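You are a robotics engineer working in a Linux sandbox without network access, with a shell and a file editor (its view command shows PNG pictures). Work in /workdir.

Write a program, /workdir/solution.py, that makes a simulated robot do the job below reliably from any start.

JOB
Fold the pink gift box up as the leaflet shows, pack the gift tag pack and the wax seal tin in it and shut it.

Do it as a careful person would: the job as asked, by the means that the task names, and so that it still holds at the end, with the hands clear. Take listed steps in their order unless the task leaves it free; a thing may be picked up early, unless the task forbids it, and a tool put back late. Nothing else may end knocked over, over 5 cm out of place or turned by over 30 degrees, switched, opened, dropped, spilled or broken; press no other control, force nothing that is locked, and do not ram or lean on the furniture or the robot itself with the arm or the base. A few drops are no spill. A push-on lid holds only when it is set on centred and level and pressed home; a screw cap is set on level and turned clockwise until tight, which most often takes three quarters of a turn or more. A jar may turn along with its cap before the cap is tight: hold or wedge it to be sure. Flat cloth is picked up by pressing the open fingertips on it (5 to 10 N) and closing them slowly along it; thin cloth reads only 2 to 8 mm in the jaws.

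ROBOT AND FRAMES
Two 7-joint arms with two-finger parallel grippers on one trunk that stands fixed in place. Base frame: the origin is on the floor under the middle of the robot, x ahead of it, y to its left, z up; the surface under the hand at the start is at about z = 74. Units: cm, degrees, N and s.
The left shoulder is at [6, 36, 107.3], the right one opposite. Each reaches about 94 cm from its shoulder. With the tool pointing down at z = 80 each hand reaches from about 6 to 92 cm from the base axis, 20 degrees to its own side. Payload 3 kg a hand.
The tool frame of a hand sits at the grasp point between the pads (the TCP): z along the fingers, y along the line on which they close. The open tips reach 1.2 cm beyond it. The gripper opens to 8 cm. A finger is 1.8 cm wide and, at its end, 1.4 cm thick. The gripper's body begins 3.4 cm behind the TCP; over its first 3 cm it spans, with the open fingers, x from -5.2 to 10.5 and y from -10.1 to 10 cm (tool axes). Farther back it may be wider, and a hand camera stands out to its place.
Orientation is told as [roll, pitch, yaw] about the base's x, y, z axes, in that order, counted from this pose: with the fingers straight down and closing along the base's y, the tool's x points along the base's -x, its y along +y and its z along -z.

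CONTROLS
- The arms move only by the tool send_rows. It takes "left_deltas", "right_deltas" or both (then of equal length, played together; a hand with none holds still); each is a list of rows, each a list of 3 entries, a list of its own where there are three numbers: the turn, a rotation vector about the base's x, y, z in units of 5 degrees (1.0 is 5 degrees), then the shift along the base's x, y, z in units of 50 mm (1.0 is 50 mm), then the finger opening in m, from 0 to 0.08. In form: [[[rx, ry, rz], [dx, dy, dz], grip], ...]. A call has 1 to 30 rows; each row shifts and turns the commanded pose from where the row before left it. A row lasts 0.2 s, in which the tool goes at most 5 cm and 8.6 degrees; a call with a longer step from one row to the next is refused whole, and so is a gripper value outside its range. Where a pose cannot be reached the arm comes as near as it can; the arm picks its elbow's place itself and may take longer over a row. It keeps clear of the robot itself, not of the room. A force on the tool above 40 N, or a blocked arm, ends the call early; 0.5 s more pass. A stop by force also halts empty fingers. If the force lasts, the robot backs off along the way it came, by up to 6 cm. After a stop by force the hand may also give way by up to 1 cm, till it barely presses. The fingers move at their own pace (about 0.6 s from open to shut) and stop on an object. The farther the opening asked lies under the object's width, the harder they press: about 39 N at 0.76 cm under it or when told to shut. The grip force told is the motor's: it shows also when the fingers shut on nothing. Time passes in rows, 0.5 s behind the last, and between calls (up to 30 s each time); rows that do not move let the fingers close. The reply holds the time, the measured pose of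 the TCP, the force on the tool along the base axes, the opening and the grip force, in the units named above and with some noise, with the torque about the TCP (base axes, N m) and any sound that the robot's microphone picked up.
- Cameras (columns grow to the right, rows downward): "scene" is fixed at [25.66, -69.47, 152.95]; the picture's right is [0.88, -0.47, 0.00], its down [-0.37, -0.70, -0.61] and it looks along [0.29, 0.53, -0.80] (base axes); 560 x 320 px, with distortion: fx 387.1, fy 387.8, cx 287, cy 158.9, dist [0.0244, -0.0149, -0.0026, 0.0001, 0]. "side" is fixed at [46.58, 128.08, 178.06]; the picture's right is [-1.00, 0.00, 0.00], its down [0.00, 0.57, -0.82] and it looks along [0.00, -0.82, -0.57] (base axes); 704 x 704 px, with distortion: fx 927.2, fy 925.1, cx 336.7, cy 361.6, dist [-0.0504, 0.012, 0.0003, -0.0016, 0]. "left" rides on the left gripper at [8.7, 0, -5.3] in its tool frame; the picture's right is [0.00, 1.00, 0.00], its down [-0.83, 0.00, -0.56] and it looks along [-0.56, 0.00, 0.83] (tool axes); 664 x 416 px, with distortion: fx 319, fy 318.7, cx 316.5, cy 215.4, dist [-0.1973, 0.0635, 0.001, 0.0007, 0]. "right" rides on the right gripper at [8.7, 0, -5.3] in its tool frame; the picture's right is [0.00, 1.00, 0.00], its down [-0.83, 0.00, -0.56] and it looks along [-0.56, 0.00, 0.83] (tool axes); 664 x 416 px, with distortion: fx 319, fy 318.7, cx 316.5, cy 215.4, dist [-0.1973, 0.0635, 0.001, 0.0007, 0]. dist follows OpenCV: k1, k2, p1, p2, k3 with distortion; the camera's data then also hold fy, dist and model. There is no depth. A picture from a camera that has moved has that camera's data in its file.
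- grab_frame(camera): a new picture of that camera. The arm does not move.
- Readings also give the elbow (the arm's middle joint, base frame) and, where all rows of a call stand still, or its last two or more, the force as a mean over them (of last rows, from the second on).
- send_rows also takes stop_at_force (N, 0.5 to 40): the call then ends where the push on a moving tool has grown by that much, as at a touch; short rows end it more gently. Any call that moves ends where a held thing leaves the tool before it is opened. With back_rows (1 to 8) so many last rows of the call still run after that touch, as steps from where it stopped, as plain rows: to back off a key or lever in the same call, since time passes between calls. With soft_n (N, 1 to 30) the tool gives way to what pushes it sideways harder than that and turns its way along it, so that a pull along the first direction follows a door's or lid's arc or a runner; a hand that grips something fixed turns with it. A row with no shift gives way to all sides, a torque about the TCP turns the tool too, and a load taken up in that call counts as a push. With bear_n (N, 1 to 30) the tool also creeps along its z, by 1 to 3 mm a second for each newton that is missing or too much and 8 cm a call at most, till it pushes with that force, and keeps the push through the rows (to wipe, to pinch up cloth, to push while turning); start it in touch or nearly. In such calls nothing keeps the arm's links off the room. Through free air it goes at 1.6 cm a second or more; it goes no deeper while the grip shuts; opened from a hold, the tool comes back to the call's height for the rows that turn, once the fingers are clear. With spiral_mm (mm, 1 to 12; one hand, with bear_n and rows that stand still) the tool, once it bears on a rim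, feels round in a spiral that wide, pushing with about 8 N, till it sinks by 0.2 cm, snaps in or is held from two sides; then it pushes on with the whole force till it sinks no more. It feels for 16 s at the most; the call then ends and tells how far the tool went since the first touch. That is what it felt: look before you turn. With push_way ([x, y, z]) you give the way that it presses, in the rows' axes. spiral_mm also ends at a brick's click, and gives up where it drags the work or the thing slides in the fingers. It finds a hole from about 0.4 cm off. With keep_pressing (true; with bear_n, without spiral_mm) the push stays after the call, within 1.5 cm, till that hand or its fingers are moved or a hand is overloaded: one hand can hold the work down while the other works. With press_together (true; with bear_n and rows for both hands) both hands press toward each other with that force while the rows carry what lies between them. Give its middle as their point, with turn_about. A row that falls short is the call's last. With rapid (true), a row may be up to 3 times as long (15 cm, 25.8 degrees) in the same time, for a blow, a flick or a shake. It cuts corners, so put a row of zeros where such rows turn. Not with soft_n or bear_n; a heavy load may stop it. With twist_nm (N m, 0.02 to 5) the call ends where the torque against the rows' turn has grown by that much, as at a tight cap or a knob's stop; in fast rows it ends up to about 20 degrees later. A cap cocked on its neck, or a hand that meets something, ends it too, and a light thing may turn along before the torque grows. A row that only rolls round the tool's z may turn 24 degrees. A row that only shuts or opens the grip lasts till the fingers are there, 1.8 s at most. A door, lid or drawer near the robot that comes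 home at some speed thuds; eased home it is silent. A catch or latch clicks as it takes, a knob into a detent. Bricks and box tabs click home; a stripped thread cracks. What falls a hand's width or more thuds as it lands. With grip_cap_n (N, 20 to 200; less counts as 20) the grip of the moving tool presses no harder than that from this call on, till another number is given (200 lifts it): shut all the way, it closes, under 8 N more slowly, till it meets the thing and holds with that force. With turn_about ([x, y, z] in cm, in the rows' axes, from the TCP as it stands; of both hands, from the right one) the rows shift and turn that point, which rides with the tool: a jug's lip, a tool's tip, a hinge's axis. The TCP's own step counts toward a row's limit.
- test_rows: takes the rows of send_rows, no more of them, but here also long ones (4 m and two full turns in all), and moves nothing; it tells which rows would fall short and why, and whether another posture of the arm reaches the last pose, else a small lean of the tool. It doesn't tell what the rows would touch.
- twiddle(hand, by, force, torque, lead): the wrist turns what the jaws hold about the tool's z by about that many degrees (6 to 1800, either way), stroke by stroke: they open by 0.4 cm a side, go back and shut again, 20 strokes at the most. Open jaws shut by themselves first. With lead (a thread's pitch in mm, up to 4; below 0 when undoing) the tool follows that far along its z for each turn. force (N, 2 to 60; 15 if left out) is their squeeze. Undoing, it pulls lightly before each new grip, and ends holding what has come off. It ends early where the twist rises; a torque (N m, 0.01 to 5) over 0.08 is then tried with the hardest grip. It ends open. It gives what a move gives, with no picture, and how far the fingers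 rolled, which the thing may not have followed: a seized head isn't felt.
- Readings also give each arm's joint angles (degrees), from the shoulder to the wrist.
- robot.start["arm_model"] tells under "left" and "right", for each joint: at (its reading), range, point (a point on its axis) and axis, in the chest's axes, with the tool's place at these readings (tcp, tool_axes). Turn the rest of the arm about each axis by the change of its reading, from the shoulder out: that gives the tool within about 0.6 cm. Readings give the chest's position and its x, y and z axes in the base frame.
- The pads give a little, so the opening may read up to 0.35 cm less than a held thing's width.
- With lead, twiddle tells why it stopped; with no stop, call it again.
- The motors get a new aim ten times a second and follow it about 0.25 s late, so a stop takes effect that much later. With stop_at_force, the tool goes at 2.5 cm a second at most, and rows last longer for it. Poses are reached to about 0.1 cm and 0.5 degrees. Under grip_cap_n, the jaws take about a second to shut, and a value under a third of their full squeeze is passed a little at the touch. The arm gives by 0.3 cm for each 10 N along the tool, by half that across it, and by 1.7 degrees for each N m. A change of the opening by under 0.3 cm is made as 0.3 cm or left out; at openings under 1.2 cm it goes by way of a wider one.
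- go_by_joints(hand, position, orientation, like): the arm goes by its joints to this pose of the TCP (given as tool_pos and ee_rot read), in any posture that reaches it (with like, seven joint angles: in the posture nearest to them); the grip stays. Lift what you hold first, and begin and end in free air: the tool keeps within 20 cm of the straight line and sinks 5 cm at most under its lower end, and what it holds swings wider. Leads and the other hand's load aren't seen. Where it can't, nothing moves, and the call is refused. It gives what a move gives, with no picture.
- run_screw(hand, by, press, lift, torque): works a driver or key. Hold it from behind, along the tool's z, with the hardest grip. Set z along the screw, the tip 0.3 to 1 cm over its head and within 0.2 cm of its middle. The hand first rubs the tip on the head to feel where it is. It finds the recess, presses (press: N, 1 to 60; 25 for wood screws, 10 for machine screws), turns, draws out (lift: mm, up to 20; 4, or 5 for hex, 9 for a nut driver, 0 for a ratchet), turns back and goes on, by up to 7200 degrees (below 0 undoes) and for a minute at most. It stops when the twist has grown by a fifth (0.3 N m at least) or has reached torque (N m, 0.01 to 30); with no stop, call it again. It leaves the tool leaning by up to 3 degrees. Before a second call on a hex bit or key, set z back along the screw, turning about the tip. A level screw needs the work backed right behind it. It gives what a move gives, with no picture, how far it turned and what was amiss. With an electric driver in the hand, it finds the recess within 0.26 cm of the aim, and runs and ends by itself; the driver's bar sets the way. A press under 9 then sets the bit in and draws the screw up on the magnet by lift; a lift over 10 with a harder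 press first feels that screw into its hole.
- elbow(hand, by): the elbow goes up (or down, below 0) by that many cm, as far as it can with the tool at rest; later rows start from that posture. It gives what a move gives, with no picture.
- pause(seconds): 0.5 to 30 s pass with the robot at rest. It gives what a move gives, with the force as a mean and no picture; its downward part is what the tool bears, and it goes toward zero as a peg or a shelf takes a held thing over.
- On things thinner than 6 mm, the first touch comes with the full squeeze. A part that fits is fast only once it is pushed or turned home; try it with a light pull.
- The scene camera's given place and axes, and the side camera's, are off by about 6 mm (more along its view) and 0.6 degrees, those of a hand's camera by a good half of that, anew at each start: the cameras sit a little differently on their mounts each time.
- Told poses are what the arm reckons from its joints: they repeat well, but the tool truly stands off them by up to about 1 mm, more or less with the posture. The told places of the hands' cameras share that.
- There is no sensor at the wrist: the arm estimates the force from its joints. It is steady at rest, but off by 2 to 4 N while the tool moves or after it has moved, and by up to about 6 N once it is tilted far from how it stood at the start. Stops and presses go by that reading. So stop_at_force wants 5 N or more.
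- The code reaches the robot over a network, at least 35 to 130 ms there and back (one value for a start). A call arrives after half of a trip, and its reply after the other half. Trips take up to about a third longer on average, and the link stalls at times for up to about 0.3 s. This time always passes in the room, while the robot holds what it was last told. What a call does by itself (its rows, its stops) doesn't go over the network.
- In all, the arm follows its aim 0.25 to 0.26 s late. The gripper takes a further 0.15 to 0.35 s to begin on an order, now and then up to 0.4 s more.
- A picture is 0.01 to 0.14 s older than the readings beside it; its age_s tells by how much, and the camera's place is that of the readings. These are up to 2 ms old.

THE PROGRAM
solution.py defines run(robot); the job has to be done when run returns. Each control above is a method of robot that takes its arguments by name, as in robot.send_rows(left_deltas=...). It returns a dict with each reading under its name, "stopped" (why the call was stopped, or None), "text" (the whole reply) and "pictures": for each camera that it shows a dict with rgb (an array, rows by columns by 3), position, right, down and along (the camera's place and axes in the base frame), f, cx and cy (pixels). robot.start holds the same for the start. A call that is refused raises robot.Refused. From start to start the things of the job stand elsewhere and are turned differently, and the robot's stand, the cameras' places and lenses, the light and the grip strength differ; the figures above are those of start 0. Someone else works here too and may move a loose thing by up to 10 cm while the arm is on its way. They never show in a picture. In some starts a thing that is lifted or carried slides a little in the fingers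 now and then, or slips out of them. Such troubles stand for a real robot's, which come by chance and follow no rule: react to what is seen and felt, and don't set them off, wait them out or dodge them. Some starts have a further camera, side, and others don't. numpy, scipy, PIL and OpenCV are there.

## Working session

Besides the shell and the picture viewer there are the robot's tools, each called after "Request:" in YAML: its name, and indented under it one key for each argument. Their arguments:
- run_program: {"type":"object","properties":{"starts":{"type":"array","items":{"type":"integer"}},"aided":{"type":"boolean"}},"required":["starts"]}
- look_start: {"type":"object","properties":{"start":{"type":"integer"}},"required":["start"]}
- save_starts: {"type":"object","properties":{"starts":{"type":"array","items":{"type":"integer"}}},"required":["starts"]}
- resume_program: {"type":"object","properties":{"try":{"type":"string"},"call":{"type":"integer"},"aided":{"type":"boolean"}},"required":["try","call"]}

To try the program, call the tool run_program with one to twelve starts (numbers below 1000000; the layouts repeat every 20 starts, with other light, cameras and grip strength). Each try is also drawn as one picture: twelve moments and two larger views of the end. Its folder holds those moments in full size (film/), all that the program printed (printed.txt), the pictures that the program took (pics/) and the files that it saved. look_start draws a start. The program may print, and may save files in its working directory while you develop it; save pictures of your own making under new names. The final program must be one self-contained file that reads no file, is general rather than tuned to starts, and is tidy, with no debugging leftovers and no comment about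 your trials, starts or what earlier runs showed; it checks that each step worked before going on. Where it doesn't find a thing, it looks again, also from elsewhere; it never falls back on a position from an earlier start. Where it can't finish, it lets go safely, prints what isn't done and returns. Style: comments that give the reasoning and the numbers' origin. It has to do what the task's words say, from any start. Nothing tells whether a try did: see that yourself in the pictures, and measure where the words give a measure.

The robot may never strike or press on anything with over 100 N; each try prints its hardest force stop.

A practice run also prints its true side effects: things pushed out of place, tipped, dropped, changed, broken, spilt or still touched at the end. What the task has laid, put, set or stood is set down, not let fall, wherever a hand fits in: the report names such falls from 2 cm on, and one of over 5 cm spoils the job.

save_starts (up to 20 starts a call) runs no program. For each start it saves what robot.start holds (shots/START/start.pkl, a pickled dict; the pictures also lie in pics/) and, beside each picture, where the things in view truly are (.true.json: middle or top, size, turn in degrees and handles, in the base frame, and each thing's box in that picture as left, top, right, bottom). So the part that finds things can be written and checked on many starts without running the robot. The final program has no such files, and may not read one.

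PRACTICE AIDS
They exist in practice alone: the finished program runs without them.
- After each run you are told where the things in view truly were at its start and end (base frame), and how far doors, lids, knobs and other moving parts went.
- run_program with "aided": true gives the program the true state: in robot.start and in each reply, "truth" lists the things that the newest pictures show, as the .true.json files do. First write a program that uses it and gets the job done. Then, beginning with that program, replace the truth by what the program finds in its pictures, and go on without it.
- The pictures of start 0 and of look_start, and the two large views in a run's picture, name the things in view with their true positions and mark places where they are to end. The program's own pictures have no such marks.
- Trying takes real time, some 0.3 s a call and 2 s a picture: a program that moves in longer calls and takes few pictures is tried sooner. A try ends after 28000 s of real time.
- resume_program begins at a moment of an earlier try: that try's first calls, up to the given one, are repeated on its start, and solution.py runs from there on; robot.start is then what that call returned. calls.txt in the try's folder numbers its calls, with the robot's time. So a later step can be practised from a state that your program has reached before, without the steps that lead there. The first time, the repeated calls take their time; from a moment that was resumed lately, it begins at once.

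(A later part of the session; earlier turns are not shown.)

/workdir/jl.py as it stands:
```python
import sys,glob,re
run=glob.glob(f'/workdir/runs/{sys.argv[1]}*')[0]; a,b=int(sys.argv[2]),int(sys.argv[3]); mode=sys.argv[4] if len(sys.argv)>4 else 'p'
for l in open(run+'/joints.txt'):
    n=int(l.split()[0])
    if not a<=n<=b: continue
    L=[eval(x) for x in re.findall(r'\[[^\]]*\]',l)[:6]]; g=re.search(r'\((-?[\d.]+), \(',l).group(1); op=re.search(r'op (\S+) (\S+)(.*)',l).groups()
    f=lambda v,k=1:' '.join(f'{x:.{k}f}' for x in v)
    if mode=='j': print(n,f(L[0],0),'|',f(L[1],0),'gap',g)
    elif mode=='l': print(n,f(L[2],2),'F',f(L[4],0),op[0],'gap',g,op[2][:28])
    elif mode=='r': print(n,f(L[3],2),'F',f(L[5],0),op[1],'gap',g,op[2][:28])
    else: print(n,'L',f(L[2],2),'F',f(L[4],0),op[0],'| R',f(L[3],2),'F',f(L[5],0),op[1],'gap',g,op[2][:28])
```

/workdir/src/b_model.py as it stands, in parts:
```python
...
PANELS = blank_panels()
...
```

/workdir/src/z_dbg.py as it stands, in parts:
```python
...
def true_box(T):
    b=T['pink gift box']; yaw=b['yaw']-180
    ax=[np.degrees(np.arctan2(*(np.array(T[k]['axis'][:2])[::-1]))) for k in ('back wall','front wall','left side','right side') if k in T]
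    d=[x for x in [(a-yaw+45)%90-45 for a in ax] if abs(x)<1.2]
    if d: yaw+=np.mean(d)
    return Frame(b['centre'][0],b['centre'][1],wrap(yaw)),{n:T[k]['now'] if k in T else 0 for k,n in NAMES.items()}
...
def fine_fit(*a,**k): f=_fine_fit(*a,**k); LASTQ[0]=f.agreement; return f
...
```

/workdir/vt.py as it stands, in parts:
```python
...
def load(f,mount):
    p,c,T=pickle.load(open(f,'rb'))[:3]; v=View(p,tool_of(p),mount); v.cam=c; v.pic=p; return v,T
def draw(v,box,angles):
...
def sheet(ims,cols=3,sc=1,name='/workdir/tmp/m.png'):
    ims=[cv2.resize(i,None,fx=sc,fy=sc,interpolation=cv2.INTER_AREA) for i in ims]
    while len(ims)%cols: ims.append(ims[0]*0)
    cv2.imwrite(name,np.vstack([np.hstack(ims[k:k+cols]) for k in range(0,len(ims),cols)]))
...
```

Request:
run_program:
  starts: [8,10,3,13]
  aided: true

```text
start 8: the program ran to its end; ended at 629 s after 354 calls; force stops 0; side effects: none; picture: runs/071_start8/film.png
truly, at the start (base frame, cm): pink gift box middle [44.4, -26.2, 74.1], turned -112.0 degrees; gift tag pack middle [38.7, 4.5, 74.8], turned 169.0 degrees; pink gift box inside top [44.6, -26.3, 74.3], turned -112.0 degrees; wax seal tin middle [51.9, 3.9, 74.8], turned -116.0 degrees; iron type holder middle [64.0, -6.0, 75.0], turned -90.0 degrees; pink gift box right back ear middle [49.6, -39.4, 74.1], turned to 0.0 degrees (shut 90.0, open 0.0); pink gift box right lid wing middle [58.9, -42.1, 74.1], turned to 0.0 degrees (shut 90.0, open 0.0); pink gift box back wall middle [53.5, -29.9, 74.1], turned to -0.0 degrees (shut 90.0, open 0.0); pink gift box lid middle [62.2, -33.4, 74.1], turned to 0.0 degrees (shut 90.0, open 0.0); pink gift box right side middle [40.6, -35.8, 74.1], turned to 0.0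 degrees (shut 90.0, open 0.0); pink gift box lid flap middle [70.4, -36.6, 74.1], turned to 0.0 degrees (shut 90.0, open 0.0); pink gift box left lid wing middle [65.9, -24.8, 74.1], turned to 0.0 degrees (shut 90.0, open 0.0); pink gift box left back ear middle [57.3, -20.3, 74.1], turned to 0.0 degrees (shut 90.0, open 0.0); roller handle middle [64.0, -56.1, 76.5], turned -90.0 degrees; pink gift box left side middle [48.2, -16.7, 74.1], turned to 0.0 degrees (shut 90.0, open 0.0); gift box leaflet middle [83.9, -28.8, 87.3], turned -91.0 degrees
truly, at the end (base frame, cm): pink gift box middle [43.4, 18.3, 74.1], turned -180.0 degrees; gift tag pack middle [43.4, 15.0, 75.1], turned -90.0 degrees; pink gift box inside top [43.4, 18.1, 74.3], turned -180.0 degrees; wax seal tin middle [43.4, 21.2, 75.1], turned 171.0 degrees; pink gift box lid middle [43.4, 17.5, 78.4], turned to 93.1 degrees (shut 90.0, open 0.0); pink gift box right lid wing middle [35.8, 17.8, 76.8], turned to 91.8 degrees (shut 90.0, open 0.0); pink gift box right side middle [35.3, 18.2, 76.3], turned to 89.2 degrees (shut 90.0, open 0.0); pink gift box wall top middle [43.4, 25.6, 78.5], turned to 78.5 degrees (shut 90.0, open 0.0); pink gift box right back ear middle [37.7, 10.9, 76.3], turned to 89.3 degrees (shut 90.0, open 0.0); pink gift box right front ear middle [37.9, 25.6, 76.3], turned to 89.5 degrees (shut 90.0, open 0.0); pink gift box lid flap middle [43.4, 24.8, 76.7], turned to 86.4 degrees (shut 90.0, open 0.0); pink gift box inner wall middle [43.4, 25.2, 76.5], turned to 100.4 degrees (shut 90.0, open 0.0); pink gift box front wall middle [43.4, 25.9, 76.3], turned to 89.4 degrees (shut 90.0, open 0.0); pink gift box back wall middle [43.5, 10.5, 76.3], turned to 87.1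 degrees (shut 90.0, open 0.0); pink gift box left lid wing middle [51.1, 17.8, 76.8], turned to 91.9 degrees (shut 90.0, open 0.0); pink gift box left front ear middle [48.9, 25.6, 76.3], turned to 89.5 degrees (shut 90.0, open 0.0)
truly, parts that move: pink gift box right back ear turns from 90 (shut) to 0 (open) degrees: 0 at the start, -58.7 to 156.1 on the way, 89.3 at the end; pink gift box right lid wing turns from 90 (shut) to 0 (open) degrees: 0 at the start, 0 to 161.6 on the way, 91.8 at the end; pink gift box back wall turns from 90 (shut) to 0 (open) degrees: -0 at the start, -0.6 to 90.6 on the way, 87.1 at the end; pink gift box lid turns from 90 (shut) to 0 (open) degrees: 0 at the start, -0.3 to 93.1 on the way, 93.1 at the end; pink gift box right side turns from 90 (shut) to 0 (open) degrees: 0 at the start, 0 to 154.7 on the way, 89.2 at the end; pink gift box lid flap turns from 90 (shut) to 0 (open) degrees: 0 at the start, -0.1 to 121 on the way, 86.4 at the end; pink gift box left lid wing turns from 90 (shut) to 0 (open) degrees: 0 at the start, 0 to 161.8 on the way, 91.9 at the end; pink gift box left back ear turns from 90 (shut) to 0 (open) degrees: 0 at the start, -37 to 160.5 on the way, 90.8 at the end
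.23 -0.04  0.15 -0.05  0.36 -0.1 ] [ 0.13  0.73 -0.21  0.18 -0.04  0.01]
   14 pack 38.9 4.6 80 s0.83 err 0.2 0.1
   14 tin 51.9 3.8 0 s0.88 err 0.0 -0.1
   18 pack 38.9 4.6 80 s0.77 err 0.2 0.1
   27 pack 42.0 41.0 0 s0.83 err 0.0 0.0
   30 tin 51.9 4.0 0 s0.92 err 0.0 0.1
   39 tin 53.9 38.9 0 s0.91 err -0.0 0.0
[44|72]S 44.3 -26.2 67.9 q1.00 err -0.02 0.06 -0.4 
== 1 first_side
[62|112]S 44.4 -26.2 68.3 q0.99 err 0.02 0.09 -0.5 s-=85/86 fe-=-27/-27 be-=-27/-27
== 2 turn_to_work
[75|138]S 42.3 2.9 -0.1 q0.93 err 0.12 0.11 -0.1 
== 3 second_side
[92|173] 42.2 2.8 -0.9 q0.99 err 0.13 0.05 -0.3 s+=82/84 fe+=-15/-15 be+=-11/0
== 4 front_ears
[119|220] 42.4 2.8 -1.0 q0.97 err 0.15 0.08 -0.5 fe+=102/90 fe-=39/90
== 5 front_wall
[135|253] 42.4 2.7 -1.3 q0.97 err 0.09 0.01 -0.2 FW=47/47 WT=3/4 IW=3/1
== 6 inner_wall
[145|275] 42.4 2.6 -1.7 q0.93 err 0.10 0.01 -0.1 FW=18/20 WT=14/5 IW=53/56
== 7 lock_front
   174 heard: click, click
[179|322] 42.4 2.7 -1.4 q0.90 err 0.16 0.01 -0.2 FW=91/89 WT=79/79 IW=100/100
== 8 back_ears
[197|358] 42.4 2.6 -1.5 q0.91 err 0.16 -0.06 -0.4 be+=75/91 be-=80/88
== 9 move_along
[205|372] 43.3 19.0 0.0 q0.91 err 0.12 -0.00 -0.1 
== 10 lid_flaps
[245|456] 43.5 18.9 -0.5 q0.89 err 0.08 0.01 -0.2 w+=92/92 w-=92/92 FL=50/68
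== 11 back_wall
[259|487] 43.5 18.6 0.0 q0.88 err 0.10 -0.02 0.3 BW=38/0 LID=1/10
== 12 pack_both
   262 pack 42.0 41.2 0 s0.82 err 0.0 0.2
[271|509] 43.5 18.6 0.1 q0.88 err 0.08 0.03 0.4 
   271 pack 43.2 15.4 0 s0.84 err -0.2 -0.0
   274 tin 53.9 38.9 0 s0.91 err -0.0 0.0
packing the wax seal tin: stopped in row 6 (left hand): the held thing left the tool
[286|530] 43.5 18.6 0.0 q0.88 err 0.12 -0.02 0.3 
   286 tin 40.2 14.3 0 s0.58 err -9.5 -22.4
   292 tin 40.2 14.5 0 s0.60 err -9.5 -22.2
   298 tin 40.2 14.5 0 s0.59 err -9.5 -22.2
   301 tin 40.5 14.2 0 s0.56 err -9.2 -22.5
packing the wax seal tin: a finger met something on its way down to the wax seal tin
[307|551] 43.6 18.6 -0.0 q0.88 err 0.15 -0.01 -0.5 
   307 tin 50.0 36.7 0 s0.61 err 0.3 -0.0
   310 tin 49.8 36.8 0 s0.91 err 0.1 0.1
packing the wax seal tin: stopped in row 5 (left hand): the held thing left the tool
[322|569] 43.5 18.6 0.0 q0.89 err 0.11 -0.02 -0.4 
   322 tin 48.5 36.1 0 s0.70 err 0.2 -0.0
   325 tin 48.5 36.2 0 s0.91 err 0.2 0.1
[334|586] 43.5 18.7 0.1 q0.88 err 0.08 0.07 -0.4 
   334 tin 43.4 21.4 0 s0.92 err -0.0 -0.1
== 13 shut
[352|624] 43.5 18.2 0.1 q0.91 err 0.14 -0.09 0.1 BW=86/87 LID=90/93
DONE 86.05397524535458 91.0067464220891

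start 10: the program ran to its end; ended at 642 s after 349 calls; force stops 3, the hardest at 40 N; side effects: none; picture: runs/071_start10/film.png
truly, at the start (base frame, cm): pink gift box middle [47.9, -16.4, 74.1], turned 6.0 degrees; gift tag pack middle [35.7, 18.4, 74.8], turned -59.0 degrees; pink gift box inside top [47.9, -16.2, 74.3], turned 6.0 degrees; wax seal tin middle [51.1, 20.1, 74.8], turned -77.0 degrees; iron type holder middle [64.0, 9.0, 75.0], turned -90.0 degrees; pink gift box front wall middle [49.0, -26.1, 74.1], turned to -0.0 degrees (shut 90.0, open 0.0); pink gift box wall top middle [49.2, -28.6, 74.1], turned to -0.0 degrees (shut 90.0, open 0.0); pink gift box right lid wing middle [55.1, 3.9, 74.1], turned to 0.0 degrees (shut 90.0, open 0.0); pink gift box right side middle [58.2, -15.2, 74.1], turned to 0.0 degrees (shut 90.0, open 0.0); pink gift box right front ear middle [59.2, -25.2, 74.1], turned to -0.0 degrees (shut 90.0, open 0.0); pink gift box inner wall middle [49.5, -31.0, 74.1], turned to 0.0 degrees (shut 90.0, open 0.0); pink gift box left side middle [37.7, -17.5, 74.1], turned to 0.0 degrees (shut 90.0, open 0.0); pink gift box left front ear middle [38.8, -27.4, 74.1], turned to -0.0 degrees (shut 90.0, open 0.0); pink gift box lid flap middle [44.9, 11.5, 74.1], turned to 0.0 degrees (shut 90.0, open 0.0); pink gift box back wall middle [46.9, -6.6, 74.1], turned to -0.0 degrees (shut 90.0, open 0.0); pink gift box right back ear middle [57.1, -5.5, 74.1], turned to 0.0 degrees (shut 90.0, open 0.0)
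truly, at the end (base frame, cm): pink gift box middle [43.5, 18.4, 74.1], turned -180.0 degrees; gift tag pack middle [43.7, 15.3, 75.1], turned -91.0 degrees; pink gift box inside top [43.5, 18.2, 74.3], turned -180.0 degrees; wax seal tin middle [43.5, 21.4, 75.1], turned -121.0 degrees; pink gift box lid middle [43.5, 17.7, 78.4], turned to 93.2 degrees (shut 90.0, open 0.0); pink gift box right lid wing middle [35.8, 17.9, 76.8], turned to 92.1 degrees (shut 90.0, open 0.0); pink gift box right side middle [35.3, 18.3, 76.3], turned to 89.2 degrees (shut 90.0, open 0.0); pink gift box wall top middle [43.4, 25.7, 78.5], turned to 78.5 degrees (shut 90.0, open 0.0); pink gift box right front ear middle [38.0, 25.7, 76.3], turned to 89.5 degrees (shut 90.0, open 0.0); pink gift box right back ear middle [37.8, 11.0, 76.3], turned to 89.3 degrees (shut 90.0, open 0.0); pink gift box lid flap middle [43.5, 24.9, 76.6], turned to 86.4 degrees (shut 90.0, open 0.0); pink gift box inner wall middle [43.5, 25.3, 76.5], turned to 100.3 degrees (shut 90.0, open 0.0); pink gift box front wall middle [43.4, 26.1, 76.3], turned to 89.4 degrees (shut 90.0, open 0.0); pink gift box back wall middle [43.5, 10.6, 76.3], turned to 87.3 degrees (shut 90.0, open 0.0); pink gift box left lid wing middle [51.1, 18.0, 76.8], turned to 92.6 degrees (shut 90.0, open 0.0); pink gift box left front ear middle [48.9, 25.7, 76.3], turned to 89.5 degrees (shut 90.0, open 0.0)
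truly, parts that move: pink gift box front wall turns from 90 (shut) to 0 (open) degrees: -0 at the start, -0 to 91.9 on the way, 89.4 at the end; pink gift box wall top turns from 90 (shut) to 0 (open) degrees: -0 at the start, -0 to 80.7 on the way, 78.5 at the end; pink gift box right lid wing turns from 90 (shut) to 0 (open) degrees: 0 at the start, 0 to 161.8 on the way, 92.1 at the end; pink gift box right side turns from 90 (shut) to 0 (open) degrees: 0 at the start, -0.1 to 149.9 on the way, 89.2 at the end; pink gift box right front ear turns from 90 (shut) to 0 (open) degrees: -0 at the start, -41 to 154 on the way, 89.5 at the end; pink gift box inner wall turns from 90 (shut) to 0 (open) degrees: 0 at the start, 0 to 125.6 on the way, 100.3 at the end; pink gift box left side turns from 90 (shut) to 0 (open) degrees: 0 at the start, 0 to 150.6 on the way, 89.2 at the end; pink gift box left front ear turns from 90 (shut) to 0 (open) degrees: -0 at the start, -43.9 to 155.5 on the way, 89.5 at the end
.4 -173.8 q1.00 err -0.09 0.00 -0.1 
   mounts [ 0.04 -0.38 -0.12 -0.16  0.06  0.13] [-0.23  0.11 -0.05  0.03  0.1   0.21]
   14 pack 35.7 18.2 32 s0.78 err 0.0 -0.2
   14 tin 51.0 20.2 0 s0.85 err -0.1 0.1
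   18 pack 35.6 18.2 32 s0.83 err -0.1 -0.2
   27 pack 41.9 41.0 0 s0.82 err -0.2 0.0
   30 tin 51.0 20.2 0 s0.92 err -0.1 0.1
   39 tin 53.9 38.9 0 s0.91 err -0.1 0.0
[44|74]S 48.0 -16.4 -173.8 q1.00 err -0.06 0.02 -0.2 
== 1 first_side
[62|110]S 48.1 -16.4 -173.4 q0.99 err -0.07 0.04 -0.4 s+=84/84 fe+=-18/-18 be+=-17/0
== 2 turn_to_work
[74|134]S 50.0 -17.9 -85.3 q0.98 err -0.02 0.15 0.1 
[88|160]S 42.4 3.1 -0.3 q0.94 err 0.06 0.13 -0.3 
== 3 second_side
[104|193] 42.5 3.1 0.0 q1.00 err 0.07 0.12 0.0 s-=83/84 fe-=-17/-17 be-=-15/0
== 4 front_ears
folding the front ears in: stopped in row 4 (left hand): the force on the tool passed its limit at 40 N (the readings are from after the stop)
[115|210] 42.5 3.1 0.2 q1.00 err 0.04 0.11 0.2 fe+=-18/-18 fe-=-17/-17
folding the front ears in: stopped in row 4 (left hand): the force on the tool passed its limit at 40 N (the readings are from after the stop)
[126|227] 42.7 3.2 0.0 q1.00 err 0.05 0.16 0.0 fe+=-18/-18 fe-=-17/-17
folding the front ears in: stopped in row 4 (left hand): the force on the tool passed its limit at 40 N (the readings are from after the stop)
[138|245] 42.7 3.2 -0.1 q1.00 err 0.03 0.11 -0.1 fe+=-18/-18 fe-=-17/-17
[164|292] 42.8 3.2 -0.2 q1.00 err 0.09 0.09 -0.2 fe+=106/88 fe-=90/87
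== 5 front_wall
[181|325] 42.9 3.1 -0.3 q0.99 err 0.06 0.09 0.2 FW=47/48 WT=4/5 IW=4/1
== 6 inner_wall
[191|346] 42.9 3.1 -0.3 q0.98 err 0.09 -0.00 0.2 FW=16/18 WT=10/5 IW=56/57
== 7 lock_front
   219 heard: click, click
[224|394] 42.8 3.3 0.4 q0.98 err 0.10 0.03 0.1 FW=90/89 WT=79/79 IW=100/100
== 8 back_ears
[242|430] 42.8 3.3 0.4 q0.99 err 0.12 0.02 0.1 be+=85/90 be-=80/89
== 9 move_along
[250|443] 43.3 19.0 -0.0 q1.00 err 0.09 -0.04 0.1 
== 10 lid_flaps
[291|529] 43.3 18.9 0.1 q0.97 err 0.08 -0.01 0.3 w+=92/93 w-=92/92 FL=67/68
== 11 back_wall
[305|557] 43.4 18.7 0.4 q1.00 err 0.06 0.05 0.1 BW=38/0 LID=2/3
== 12 pack_both
   308 pack 41.9 41.0 0 s0.84 err -0.2 0.0
[317|578] 43.4 18.7 0.4 q1.00 err 0.05 0.05 -0.2 
   317 pack 43.5 15.4 0 s0.83 err -0.1 -0.2
   320 tin 54.0 39.1 0 s0.90 err 0.0 0.2
[329|597] 43.4 18.6 0.4 q0.99 err 0.05 0.05 -0.2 
   329 tin 43.4 21.4 0 s0.92 err 0.1 -0.1
== 13 shut
[347|637] 43.5 18.4 0.2 q1.00 err 0.04 -0.00 0.2 BW=86/87 LID=93/93
DONE 85.73920271356573 93.30247827495872

start 3: the program ran to its end; ended at 555 s after 303 calls; force stops 0; side effects: none; picture: runs/071_start3/film.png
truly, at the start (base frame, cm): pink gift box middle [45.1, -11.9, 74.1], turned 178.0 degrees; gift tag pack middle [39.4, 16.8, 74.8], turned 87.0 degrees; pink gift box inside top [45.1, -12.0, 74.3], turned 178.0 degrees; wax seal tin middle [49.1, 17.7, 74.8], turned -77.0 degrees; pink gift box left back ear middle [55.1, -21.9, 74.1], turned to 0.0 degrees (shut 90.0, open 0.0); pink gift box left side middle [55.4, -12.2, 74.1], turned to 0.0 degrees (shut 90.0, open 0.0); pink gift box left lid wing middle [53.8, -31.5, 74.1], turned to 0.0 degrees (shut 90.0, open 0.0); pink gift box back wall middle [44.8, -21.7,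 74.1], turned to -0.0 degrees (shut 90.0, open 0.0); pink gift box left front ear middle [55.7, -2.2, 74.1], turned to -0.0 degrees (shut 90.0, open 0.0); pink gift box lid middle [44.5, -31.0, 74.1], turned to 0.0 degrees (shut 90.0, open 0.0); gift box leaflet middle [88.3, -13.3, 87.3], turned -92.0 degrees; roller handle middle [64.0, -41.1, 76.5], turned -90.0 degrees; pink gift box front wall middle [45.4, -2.0, 74.1], turned to -0.0 degrees (shut 90.0, open 0.0); pink gift box wall top middle [45.5, 0.5, 74.1], turned to -0.0 degrees (shut 90.0, open 0.0); pink gift box lid flap middle [44.2, -39.8, 74.1], turned to 0.0 degrees (shut 90.0, open 0.0); pink gift box right back ear middle [34.5, -21.3, 74.1], turned to 0.0 degrees (shut 90.0, open 0.0)
truly, at the end (base frame, cm): pink gift box middle [43.3, 18.4, 74.1], turned -179.0 degrees; gift tag pack middle [43.2, 15.3, 75.1], turned 90.0 degrees; pink gift box inside top [43.3, 18.2, 74.3], turned -179.0 degrees; wax seal tin middle [43.2, 21.4, 75.1], turned -122.0 degrees; pink gift box lid middle [43.3, 17.7, 78.2], turned to 94.1 degrees (shut 90.0, open 0.0); pink gift box right lid wing middle [35.6, 17.8, 76.6], turned to 92.1 degrees (shut 90.0, open 0.0); pink gift box right side middle [35.1, 18.3, 76.3], turned to 89.4 degrees (shut 90.0, open 0.0); pink gift box wall top middle [43.2, 25.8, 78.5], turned to 78.8 degrees (shut 90.0, open 0.0); pink gift box right front ear middle [37.7, 25.7, 76.3], turned to 89.5 degrees (shut 90.0, open 0.0); pink gift box right back ear middle [37.6, 11.0, 76.3], turned to 90.0 degrees (shut 90.0, open 0.0); pink gift box lid flap middle [43.2, 24.9, 76.3], turned to 85.6 degrees (shut 90.0, open 0.0); pink gift box inner wall middle [43.2, 25.4, 76.5],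 turned to 100.0 degrees (shut 90.0, open 0.0); pink gift box front wall middle [43.2, 26.1, 76.3], turned to 89.4 degrees (shut 90.0, open 0.0); pink gift box back wall middle [43.4, 10.6, 76.3], turned to 87.5 degrees (shut 90.0, open 0.0); pink gift box left lid wing middle [50.9, 18.1, 76.6], turned to 93.0 degrees (shut 90.0, open 0.0); pink gift box left front ear middle [48.6, 25.8, 76.3], turned to 89.5 degrees (shut 90.0, open 0.0)
truly, parts that move: pink gift box left back ear turns from 90 (shut) to 0 (open) degrees: 0 at the start, -32.9 to 157.9 on the way, 89.1 at the end; pink gift box left side turns from 90 (shut) to 0 (open) degrees: 0 at the start, -0.1 to 147.9 on the way, 89.4 at the end; pink gift box left lid wing turns from 90 (shut) to 0 (open) degrees: 0 at the start, -0.1 to 163.5 on the way, 93 at the end; pink gift box back wall turns from 90 (shut) to 0 (open) degrees: -0 at the start, -0.7 to 90.6 on the way, 87.5 at the end; pink gift box left front ear turns from 90 (shut) to 0 (open) degrees: -0 at the start, -32.9 to 159.1 on the way, 89.5 at the end; pink gift box lid turns from 90 (shut) to 0 (open) degrees: 0 at the start, -0.3 to 94.1 on the way, 94.1 at the end; pink gift box front wall turns from 90 (shut) to 0 (open) degrees: -0 at the start, -0 to 91.5 on the way, 89.4 at the end; pink gift box wall top turns from 90 (shut) to 0 (open) degrees: -0 at the start, -0 to 80.9 on the way, 78.8 at the end
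== 0 get_ready
[14|23]C 45.2 -11.7 -1.8 q0.99 err 0.06 0.19 -0.1 
   mounts [ 0.02 -0.24 -0.1  -0.12 -0.08  0.08] [-0.17  0.16  0.43  0.1   0.21 -0.16]
   14 pack 39.6 16.9 176 s0.78 err 0.2 0.1
   14 tin 49.1 17.8 0 s0.85 err -0.0 0.1
   17 pack 39.5 16.9 176 s0.83 err 0.1 0.1
   26 pack 42.0 41.0 0 s0.83 err 0.1 0.0
   29 tin 49.1 17.6 0 s0.91 err -0.0 -0.1
   38 tin 53.7 38.9 0 s0.92 err -0.1 0.0
[43|70]S 45.2 -11.7 -1.8 q1.00 err 0.05 0.18 -0.1 
== 1 first_side
[62|108]S 45.2 -11.7 -2.1 q0.98 err 0.02 0.11 -0.0 s-=84/85 fe-=-23/-0 be-=-19/-22
== 2 turn_to_work
[75|130]S 42.3 3.1 0.3 q0.96 err -0.06 0.21 0.3 
== 3 second_side
[91|163] 42.3 2.9 -0.5 q0.97 err 0.06 0.14 0.0 s+=82/83 fe+=-13/-13 be+=-10/0
== 4 front_ears
[119|211] 42.5 2.9 -0.5 q0.98 err 0.12 0.10 0.1 fe+=96/89 fe-=105/89
== 5 front_wall
[135|243] 42.5 2.9 -0.6 q0.98 err -0.01 0.08 -0.0 FW=47/47 WT=4/6 IW=4/1
== 6 inner_wall
[145|264] 42.6 3.0 -0.4 q0.97 err 0.06 0.08 0.2 FW=17/18 WT=10/6 IW=56/57
== 7 lock_front
   174 heard: click, click
[179|310] 42.4 3.1 0.1 q0.98 err 0.03 -0.02 0.2 FW=89/89 WT=79/80 IW=100/99
== 8 back_ears
[197|346] 42.4 3.1 -0.0 q1.00 err 0.04 -0.03 0.1 be+=70/89 be-=75/88
== 9 move_along
[205|357] 43.2 19.0 -0.1 q1.00 err 0.07 0.03 0.0 
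== 10 lid_flaps
[245|442] 43.2 19.0 0.0 q0.96 err -0.02 0.11 0.2 w+=93/93 w-=92/92 FL=68/68
== 11 back_wall
[259|471] 43.3 18.8 0.5 q1.00 err 0.03 0.06 -0.1 BW=40/-0 LID=-0/3
== 12 pack_both
   262 pack 42.0 41.0 0 s0.83 err 0.1 0.0
[271|493] 43.4 18.7 0.5 q1.00 err 0.07 0.04 -0.1 
   271 pack 43.4 15.5 0 s0.85 err 0.3 -0.2
   274 tin 53.7 39.1 0 s0.91 err -0.1 0.2
[283|511] 43.3 18.8 0.5 q1.00 err 0.01 0.09 -0.1 
   283 tin 43.2 21.5 0 s0.92 err 0.0 0.0
== 13 shut
[301|550] 43.3 18.5 0.7 q0.99 err 0.03 0.09 0.2 BW=87/88 LID=93/94
DONE 85.88068314907508 93.24353253847484

start 13: the program ran to its end; ended at 577 s after 326 calls; force stops 1, the hardest at 40 N; side effects: none; picture: runs/071_start13/film.png
truly, at the start (base frame, cm): pink gift box middle [47.7, -18.1, 74.1], turned -174.0 degrees; gift tag pack middle [31.4, 3.7, 74.8], turned -142.0 degrees; pink gift box inside top [47.7, -18.3, 74.3], turned -174.0 degrees; wax seal tin middle [48.9, 5.0, 74.8], turned -87.0 degrees; pink gift box right back ear middle [38.5, -28.9, 74.1], turned to 0.0 degrees (shut 90.0, open 0.0); pink gift box right lid wing middle [40.5, -38.4, 74.1], turned to 0.0 degrees (shut 90.0, open 0.0); pink gift box back wall middle [48.8, -27.9, 74.1], turned to -0.0 degrees (shut 90.0, open 0.0); pink gift box lid middle [49.7, -37.1, 74.1], turned to 0.0 degrees (shut 90.0, open 0.0); pink gift box right side middle [37.5, -19.2, 74.1], turned to 0.0 degrees (shut 90.0, open 0.0); pink gift box lid flap middle [50.7, -45.9, 74.1], turned to 0.0 degrees (shut 90.0, open 0.0); pink gift box left lid wing middle [59.1, -36.4, 74.1], turned to 0.0 degrees (shut 90.0, open 0.0); pink gift box left back ear middle [59.0, -26.7, 74.1], turned to 0.0 degrees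 (shut 90.0, open 0.0); iron type holder middle [64.0, -1.0, 75.0], turned -90.0 degrees; pink gift box left side middle [58.0, -17.0, 74.1], turned to 0.0 degrees (shut 90.0, open 0.0); pink gift box right front ear middle [36.4, -9.2, 74.1], turned to -0.0 degrees (shut 90.0, open 0.0); pink gift box left front ear middle [56.9, -7.0, 74.1], turned to -0.0 degrees (shut 90.0, open 0.0)
truly, at the end (base frame, cm): pink gift box middle [43.5, 18.4, 74.1], turned -179.0 degrees; gift tag pack middle [43.8, 15.3, 75.1], turned -89.0 degrees; pink gift box inside top [43.5, 18.2, 74.3], turned -179.0 degrees; wax seal tin middle [43.6, 21.6, 75.1], turned -131.0 degrees; pink gift box lid middle [43.5, 17.7, 78.4], turned to 93.3 degrees (shut 90.0, open 0.0); pink gift box right lid wing middle [35.8, 17.9, 76.8], turned to 92.7 degrees (shut 90.0, open 0.0); pink gift box right side middle [35.3, 18.3, 76.3], turned to 89.2 degrees (shut 90.0, open 0.0); pink gift box wall top middle [43.4, 25.8, 78.5], turned to 78.9 degrees (shut 90.0, open 0.0); pink gift box right back ear middle [37.8, 11.0, 76.3], turned to 89.5 degrees (shut 90.0, open 0.0); pink gift box right front ear middle [37.9, 25.7, 76.3], turned to 89.5 degrees (shut 90.0, open 0.0); pink gift box lid flap middle [43.4, 24.9, 76.6], turned to 86.2 degrees (shut 90.0, open 0.0); pink gift box inner wall middle [43.4, 25.4, 76.5], turned to 100.0 degrees (shut 90.0, open 0.0); pink gift box front wall middle [43.4, 26.1, 76.3], turned to 89.4 degrees (shut 90.0, open 0.0); pink gift box back wall middle [43.6, 10.6, 76.3], turned to 87.1 degrees (shut 90.0, open 0.0); pink gift box left lid wing middle [51.1, 18.1, 76.8], turned to 91.9 degrees (shut 90.0, open 0.0); pink gift box left front ear middle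 [48.8, 25.8, 76.3], turned to 89.5 degrees (shut 90.0, open 0.0)
truly, parts that move: pink gift box right back ear turns from 90 (shut) to 0 (open) degrees: 0 at the start, -46.4 to 157.4 on the way, 89.5 at the end; pink gift box right lid wing turns from 90 (shut) to 0 (open) degrees: 0 at the start, 0 to 163.6 on the way, 92.7 at the end; pink gift box back wall turns from 90 (shut) to 0 (open) degrees: -0 at the start, -0.6 to 90.6 on the way, 87.1 at the end; pink gift box lid turns from 90 (shut) to 0 (open) degrees: 0 at the start, -0.3 to 93.3 on the way, 93.3 at the end; pink gift box right side turns from 90 (shut) to 0 (open) degrees: 0 at the start, -0.1 to 151.2 on the way, 89.2 at the end; pink gift box lid flap turns from 90 (shut) to 0 (open) degrees: 0 at the start, -0.1 to 119.9 on the way, 86.2 at the end; pink gift box left lid wing turns from 90 (shut) to 0 (open) degrees: 0 at the start, 0 to 162 on the way, 91.9 at the end; pink gift box left back ear turns from 90 (shut) to 0 (open) degrees: 0 at the start, -30.6 to 157.8 on the way, 89.7 at the end
== 0 get_ready
[14|22]C 47.7 -18.0 6.0 q1.00 err 0.06 0.11 -0.3 
   mounts [ 0.02  0.32  0.32  0.39 -0.06  0.37] [-0.1  -0.05  0.59  0.01  0.05  0.18]
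   14 pack 31.4 3.8 128 s0.83 err -0.0 0.1
   14 tin 48.9 5.0 0 s0.84 err 0.0 0.0
   17 pack 31.4 3.8 128 s0.83 err -0.0 0.1
setting the gift tag pack aside: a finger met something on its way down to the gift tag pack
   23 pack 36.2 7.3 124 s0.84 err -0.1 0.2
   26 pack 36.3 7.3 124 s0.82 err 0.0 0.2
   35 pack 41.9 41.0 0 s0.82 err -0.2 -0.1
   38 tin 48.9 5.0 0 s0.92 err 0.0 0.0
   47 tin 53.9 39.2 0 s0.90 err -0.1 0.1
[52|77]S 47.8 -18.0 6.0 q1.00 err 0.07 0.07 -0.3 
== 1 first_side
[71|115]S 48.0 -18.1 6.7 q0.99 err 0.04 0.05 -0.3 s-=83/84 fe-=-19/-19 be-=-18/-19
== 2 turn_to_work
[83|138]S 42.2 3.1 0.2 q0.97 err -0.05 0.17 0.2 
== 3 second_side
[99|170] 42.0 3.0 -0.6 q0.99 err -0.01 0.21 -0.1 s+=82/83 fe+=-12/-12 be+=-11/0
== 4 front_ears
[127|218] 41.9 2.9 -0.5 q0.99 err 0.02 0.11 0.0 fe+=91/88 fe-=106/87
== 5 front_wall
[143|250] 41.9 2.9 -0.6 q0.99 err 0.02 0.05 -0.0 FW=47/47 WT=3/4 IW=3/1
== 6 inner_wall
[154|273] 42.0 2.6 -0.1 q0.95 err 0.04 0.05 -0.1 FW=17/19 WT=5/4 IW=55/57
== 7 lock_front
locking the inner wall: stopped in row 2 (left hand): the force on the tool passed its limit at 40 N (the readings are from after the stop)
[168|297] 42.1 2.7 -0.3 q0.99 err 0.01 -0.01 -0.3 FW=48/49 WT=-0/6 IW=74/66
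   195 heard: click, click
[200|341] 42.0 3.0 0.3 q0.98 err 0.01 -0.01 -0.2 FW=90/89 WT=79/80 IW=100/99
== 8 back_ears
[218|376] 42.0 3.0 0.2 q0.99 err 0.03 0.07 -0.2 be+=70/90 be-=70/89
== 9 move_along
[226|387] 43.3 19.0 0.1 q1.00 err -0.04 0.05 0.1 
== 10 lid_flaps
[267|469] 43.3 19.1 0.3 q0.97 err 0.00 -0.01 -0.1 w+=92/92 w-=93/93 FL=53/67
== 11 back_wall
[281|497] 43.3 18.9 0.7 q0.99 err 0.05 0.00 0.3 BW=39/0 LID=1/5
== 12 pack_both
   284 pack 41.9 41.0 0 s0.84 err -0.2 -0.1
[293|517] 43.3 18.9 0.8 q0.99 err 0.04 0.02 0.2 
   293 pack 43.5 15.7 0 s0.83 err -0.1 -0.1
   296 tin 53.9 39.1 0 s0.91 err -0.1 -0.0
[305|535] 43.3 18.9 0.6 q0.99 err 0.04 -0.03 0.1 
   305 tin 43.4 21.8 0 s0.92 err -0.1 -0.1
== 13 shut
[324|572] 43.5 18.4 0.7 q1.00 err -0.05 -0.03 0.2 BW=86/87 LID=90/93
DONE 85.76453068433909 93.25445287552463
```

```bash
cd /workdir && python jl.py 071_start10 105 150 p | cut -c1-135; echo; python jl.py 071_start13 155 168 p | cut -c1-135; echo;  python jl.py 071_start3 92 104 p | cut -c1-135
```

```text
105 L 50.57 15.20 83.26 F 1 -1 -1 4.69 | R 42.23 -31.80 91.20 F -2 -1 2 0.0 gap 36.3  
106 L 50.46 15.18 83.22 F 1 -0 -1 4.39 | R 51.19 -3.27 81.68 F -2 -2 1 3.49 gap 6.5  
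107 L 50.46 15.19 83.24 F 2 1 -1 4.39 | R 50.88 -3.22 77.41 F 0 -0 1 3.49 gap 7.2  
108 L 50.47 15.19 83.24 F 1 0 -1 4.39 | R 50.89 -3.27 77.41 F 0 -1 1 0.27 gap 7.3  
109 L 57.54 12.16 81.79 F 1 0 -1 4.39 | R 50.90 -3.34 77.42 F -0 -0 0 0.27 gap 6.0  
110 L 57.50 12.25 77.32 F 0 -1 0 4.39 | R 50.90 -3.29 77.42 F -1 0 0 0.27 gap 5.6  stopped in row 4 (left hand
111 L 57.49 12.23 87.19 F 1 -1 -0 4.39 | R 50.89 -3.30 77.42 F -1 0 0 0.27 gap 6.1  
112 L 57.50 12.23 87.19 F 1 -0 -0 4.39 | R 50.89 -3.29 77.42 F -1 0 0 2.77 gap 6.2  
113 L 57.51 12.23 87.19 F 1 -0 -1 4.39 | R 50.92 -3.25 87.31 F -2 -2 -1 2.77 gap 5.5  
114 L 42.44 12.09 93.20 F 0 -0 -1 8.0 | R 42.46 -31.87 91.23 F -1 -1 -0 2.77 gap 31.9  
116 L 50.47 15.17 83.31 F -0 -1 0 4.5 | R 42.49 -31.86 91.25 F -2 -1 0 2.77 gap 36.3  
117 L 50.49 15.16 83.26 F 1 -1 -2 4.5 | R 51.33 -3.31 81.64 F -1 -2 1 3.46 gap 6.6  
118 L 50.49 15.14 83.26 F 1 -1 -2 4.5 | R 51.04 -3.38 77.42 F -1 -1 2 3.46 gap 7.3  
119 L 50.49 15.13 83.26 F 1 -1 -2 4.5 | R 51.03 -3.38 77.42 F -2 -1 2 0.27 gap 7.3  
120 L 57.57 12.15 81.81 F 0 1 -2 4.5 | R 50.97 -3.36 77.43 F -1 -1 1 0.27 gap 5.8  
121 L 57.51 12.19 77.34 F 0 -1 1 4.49 | R 50.99 -3.35 77.42 F -1 -1 0 0.27 gap 5.5  stopped in row 4 (left hand
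122 L 57.54 12.19 87.24 F 1 -0 -2 4.5 | R 50.98 -3.34 77.42 F -1 -0 0 0.27 gap 6.2  
123 L 57.54 12.17 87.22 F 1 -0 -2 4.5 | R 50.98 -3.33 77.42 F -1 -0 0 2.77 gap 6.3  
124 L 57.54 12.17 87.22 F 0 -0 -2 4.5 | R 50.99 -3.41 87.33 F -1 -1 0 2.77 gap 5.7  
125 L 42.59 12.15 93.22 F 1 0 -1 8.0 | R 42.79 -31.85 91.27 F -2 0 -0 2.77 gap 32.0  
127 L 50.75 15.10 83.28 F 2 -1 -1 4.69 | R 42.79 -31.85 91.26 F -2 -0 0 2.77 gap 36.2  
128 L 50.69 15.22 83.23 F 0 -1 -1 4.39 | R 51.32 -3.34 81.70 F -2 -2 2 3.46 gap 6.6  
129 L 50.69 15.23 83.23 F 0 -1 -1 4.39 | R 51.05 -3.33 77.46 F -1 -2 1 3.46 gap 7.2  
130 L 50.69 15.22 83.23 F 0 -1 -1 4.39 | R 51.05 -3.34 77.47 F -1 -2 1 0.27 gap 7.2  
131 L 57.78 12.16 81.71 F -0 1 -1 4.39 | R 51.08 -3.36 77.48 F -2 -1 0 0.27 gap 5.9  
132 L 57.78 12.22 77.32 F -1 1 2 4.38 | R 51.09 -3.36 77.47 F -1 -1 0 0.27 gap 5.7  stopped in row 4 (left hand
133 L 57.75 12.21 87.24 F 1 -1 -1 4.39 | R 51.09 -3.34 77.47 F -1 -1 0 0.27 gap 6.3  
134 L 57.76 12.20 87.21 F 1 -1 -1 4.39 | R 51.08 -3.34 77.47 F -1 -1 0 2.77 gap 6.2  
135 L 57.76 12.19 87.21 F 1 -0 -1 4.39 | R 51.06 -3.33 87.34 F -1 -1 -0 2.77 gap 5.6  
136 L 42.68 12.15 93.23 F 1 -1 -2 8.0 | R 42.68 -31.76 91.26 F -2 -2 -0 2.77 gap 31.9  
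137 L 42.67 12.14 93.25 F 1 -0 -2 8.0 | R 42.68 -31.73 91.26 F -2 -2 0 2.77 gap 31.9  
139 L 50.70 15.14 83.26 F 0 -1 0 4.5 | R 42.70 -31.76 91.26 F -2 -2 0 2.77 gap 36.2  
140 L 50.73 15.25 83.26 F 2 -0 -1 4.5 | R 51.44 -3.25 81.71 F -2 -0 -0 3.46 gap 6.5  
141 L 50.73 15.24 83.26 F 2 0 -1 4.5 | R 51.10 -3.28 77.47 F -0 -1 2 3.46 gap 7.3  
142 L 50.73 15.25 83.26 F 2 0 -1 4.5 | R 51.11 -3.28 77.48 F -1 -1 2 0.27 gap 7.3  
143 L 57.70 12.18 81.79 F -0 0 -2 4.5 | R 51.10 -3.30 77.50 F -2 -1 2 0.27 gap 5.9  
144 L 50.25 8.20 76.73 F 2 -0 0 4.51 | R 51.13 -3.30 77.48 F -0 -1 2 0.27 gap -0.3  
145 L 50.27 8.23 76.72 F 2 0 0 1.91 | R 51.12 -3.29 77.49 F -1 -1 1 0.27 gap -0.3  
146 L 50.33 8.24 76.73 F 2 -0 -1 1.78 | R 51.11 -3.28 77.49 F -1 -2 1 0.27 gap -0.3  
147 L 50.33 8.25 76.73 F 2 -0 -0 4.49 | R 51.11 -3.28 77.49 F -0 -2 1 0.27 gap -0.3  
148 L 50.71 12.70 81.80 F 1 0 -3 4.49 | R 51.11 -3.28 77.48 F -1 -2 1 0.27 gap 4.4  
149 L 50.72 12.67 81.77 F 1 0 -3 4.49 | R 51.11 -3.27 77.48 F -1 -2 1 3.46 gap 4.3  
150 L 50.72 12.68 81.77 F 1 0 -3 4.49 | R 51.06 -3.26 81.72 F 0 0 2 3.46 gap 3.9  

155 L 43.21 23.06 84.31 F -1 0 1 4.18 | R 38.34 -3.55 83.28 F 1 -2 0 3.59 gap 11.5  
156 L 43.21 23.05 84.30 F -0 1 1 4.18 | R 38.42 -2.50 81.69 F 0 2 1 3.59 gap 10.7  
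157 L 43.21 23.07 84.30 F -0 3 0 4.18 | R 38.47 -2.45 75.61 F 0 -1 6 3.59 gap 12.0  
158 L 43.19 23.07 84.31 F -0 3 0 4.18 | R 38.47 -2.43 75.56 F -1 -6 28 3.59 gap 12.1  
159 L 43.23 9.97 79.73 F 0 4 2 4.14 | R 38.47 -2.42 75.57 F 0 -2 28 3.59 gap 2.0  
160 L 43.12 9.57 79.16 F -0 3 6 3.89 | R 38.47 -2.41 75.57 F 1 -3 27 3.59 gap 1.4  
161 L 43.13 9.46 78.43 F -0 2 6 3.59 | R 38.47 -2.41 75.57 F 1 -3 27 3.59 gap 1.0  
162 L 43.17 9.22 77.72 F -0 -2 4 3.22 | R 38.47 -2.40 75.57 F 1 -3 27 3.59 gap 0.5  
163 L 43.16 9.31 77.59 F 2 2 1 2.7 | R 38.43 -2.35 75.63 F -1 -0 4 3.59 gap 0.4  stopped in row 2 (left hand
164 L 43.19 9.31 85.89 F 0 0 -0 2.0 | R 38.44 -2.35 75.63 F 0 1 3 3.55 gap 1.2  stopped in row 3 (left hand
165 L 43.25 9.34 87.22 F -1 2 -0 2.0 | R 38.44 -2.36 75.64 F 0 1 1 3.59 gap 1.5  
166 L 43.18 9.29 87.24 F -0 2 0 2.0 | R 38.42 -2.35 87.24 F -1 0 -0 3.59 gap 0.4  
167 L 42.06 11.61 93.32 F 0 2 -2 7.99 | R 41.96 -32.42 91.16 F -1 3 -1 3.59 gap 32.1  

92 L 50.42 14.81 83.14 F -0 1 1 4.99 | R 42.54 -31.74 91.21 F -1 0 -0 0.0 gap 35.8  
93 L 50.45 14.96 83.20 F -0 0 0 4.5 | R 50.83 -3.42 81.60 F -1 -1 1 3.5 gap 6.5  
94 L 50.44 14.83 83.18 F -1 0 -0 4.5 | R 50.98 -3.76 81.90 F 0 0 -0 3.5 gap 6.6  
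95 L 50.44 14.83 83.18 F -1 1 -1 4.5 | R 50.67 -3.72 77.53 F -1 0 2 3.5 gap 7.3  
96 L 50.44 14.83 83.18 F -1 1 -1 4.5 | R 50.68 -3.72 77.55 F -1 1 2 0.26 gap 7.2  
97 L 57.44 11.72 81.68 F 0 1 1 4.5 | R 50.67 -3.76 77.55 F -2 0 4 0.26 gap 5.9  
98 L 49.95 7.89 76.68 F 0 1 -0 4.5 | R 50.65 -3.71 77.56 F -0 1 -0 0.26 gap -0.1  
99 L 49.99 7.86 76.67 F 3 2 -1 1.58 | R 50.60 -3.72 77.54 F -2 -1 0 0.27 gap -0.2  
100 L 49.94 7.88 76.69 F 1 1 -1 1.79 | R 50.63 -3.71 77.54 F -2 0 -0 0.27 gap -0.2  
101 L 49.93 7.88 76.69 F -1 1 -1 4.5 | R 50.65 -3.70 77.54 F -1 1 -0 0.26 gap -0.2  
102 L 50.46 12.33 81.74 F 0 2 -1 4.5 | R 50.64 -3.70 77.55 F -1 1 -0 0.26 gap 4.4  
103 L 50.45 12.30 81.71 F -0 1 -1 4.5 | R 50.64 -3.70 77.54 F -1 1 -0 3.46 gap 4.4  
104 L 50.45 12.31 81.71 F 0 1 -0 4.5 | R 50.64 -3.73 81.89 F 0 0 -1 3.46 gap 4.0  
```

```bash
cd /workdir && cat > tmp/t8.py <<'EOF'
exec(open('/workdir/vt.py').read())
run=glob.glob('/workdir/runs/'+sys.argv[1]+'*')[0]+'/'
st=eval(open(run+'states.txt').read().strip().split('\n')[-1].split(' ',2)[2])
ims=[]
for f in sys.argv[2:]:
    p,c,T=pickle.load(open(run+f'v{f}.pkl','rb'))
    v,T=load(run+f'v{f}.pkl',np.array(st['mounts'][c])); b,a=true_box(T)
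    if f=='245': a['flap']=68
    fit=fine_fit([v],b,{**dict.fromkeys(PANELS,0.0),**a}); print(f,fit.agreement)
    ims.append(draw(v,fit.box,fit.angles))
sheet(ims,2,0.95)
EOF
python tmp/t8.py 071_start8 245 286; python - <<'EOF'
import json,glob
S=set()
for f in sorted(glob.glob('/workdir/shots/*/pics/*.true.json')):
    d=json.load(open(f)); d=d if isinstance(d,list) else d.get('things',d)
    for t in d:
        if 'pink' not in t['name'] and t['name'] not in('gift tag pack','wax seal tin'): S.add((t['name'],tuple(round(x) for x in t['centre'][:2]),tuple(t.get('size',[]))))
for n in sorted({s[0] for s in S}): print(n,[s[2] for s in S if s[0]==n][0],sorted({s[1] for s in S if s[0]==n}))
EOF
```

```text
245 0.965034965034965
286 0.5620437956204379
gift box leaflet (42.0, 19.3, 26.5) [(82, -22), (84, -29), (88, -15), (88, -13)]
iron type holder (21.1, 8.4, 2.1) [(64, -6), (64, -1), (64, 4), (64, 9), (64, 14), (69, -1), (69, 4), (69, 9), (74, 4)]
roller handle (19.4, 3.2, 4.9) [(64, -56), (64, -46), (64, -41), (69, -51), (69, -46)]
```

View /workdir/tmp/m.png

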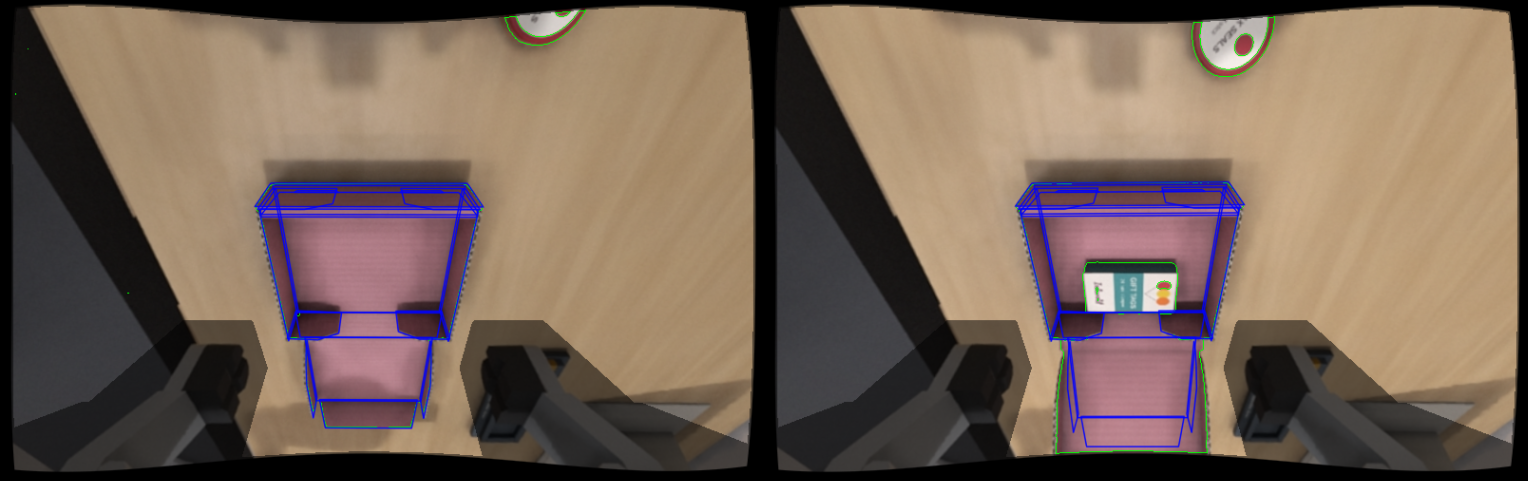

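```bash
cd /workdir && ls tmp | head -60; ls -la pics | head; ls runs | head -20 | tr '\n' ' '
```

```text
M0.pkl
e1.py
ex.py
g1.py
g2.py
joints.txt
l.png
m.png
m.py
m1.png
o.png
o1.png
o2.png
o3.png
p.png
scenes0.png
scenes1.png
sw.py
t1.py
t2.py
t3.py
t4.py
t5.py
t6.py
t7.py
t8.py
v003.pkl
v004.pkl
v011.pkl
v019.pkl
v022.pkl
v030.pkl
v033.pkl
v034.pkl
v050.pkl
v051.pkl
v062.pkl
v063.pkl
v065.pkl
v067.pkl
v069.pkl
v071.pkl
v074.pkl
v075.pkl
v077.pkl
v079.pkl
v081.pkl
v083.pkl
v086.pkl
v112.pkl
v127.pkl
v137.pkl
v161.pkl
v178.pkl
v186.pkl
v224.pkl
v237.pkl
v240.pkl
v249.pkl
v252.pkl
total 8
drwxr-xr-x 2 agent agent 4096 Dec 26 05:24 .
drwxr-xr-x 9 agent agent 4096 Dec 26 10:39 ..
002_start4 003_start4 004_start4 005_start4 006_start4 007_start4 008_start4 009_start4 010_start4 011_start4 012_start4 013_start4 014_start4 015_start4 016_start4 017_start4 018_start4 019_start4 020_start4 021_start4 
```

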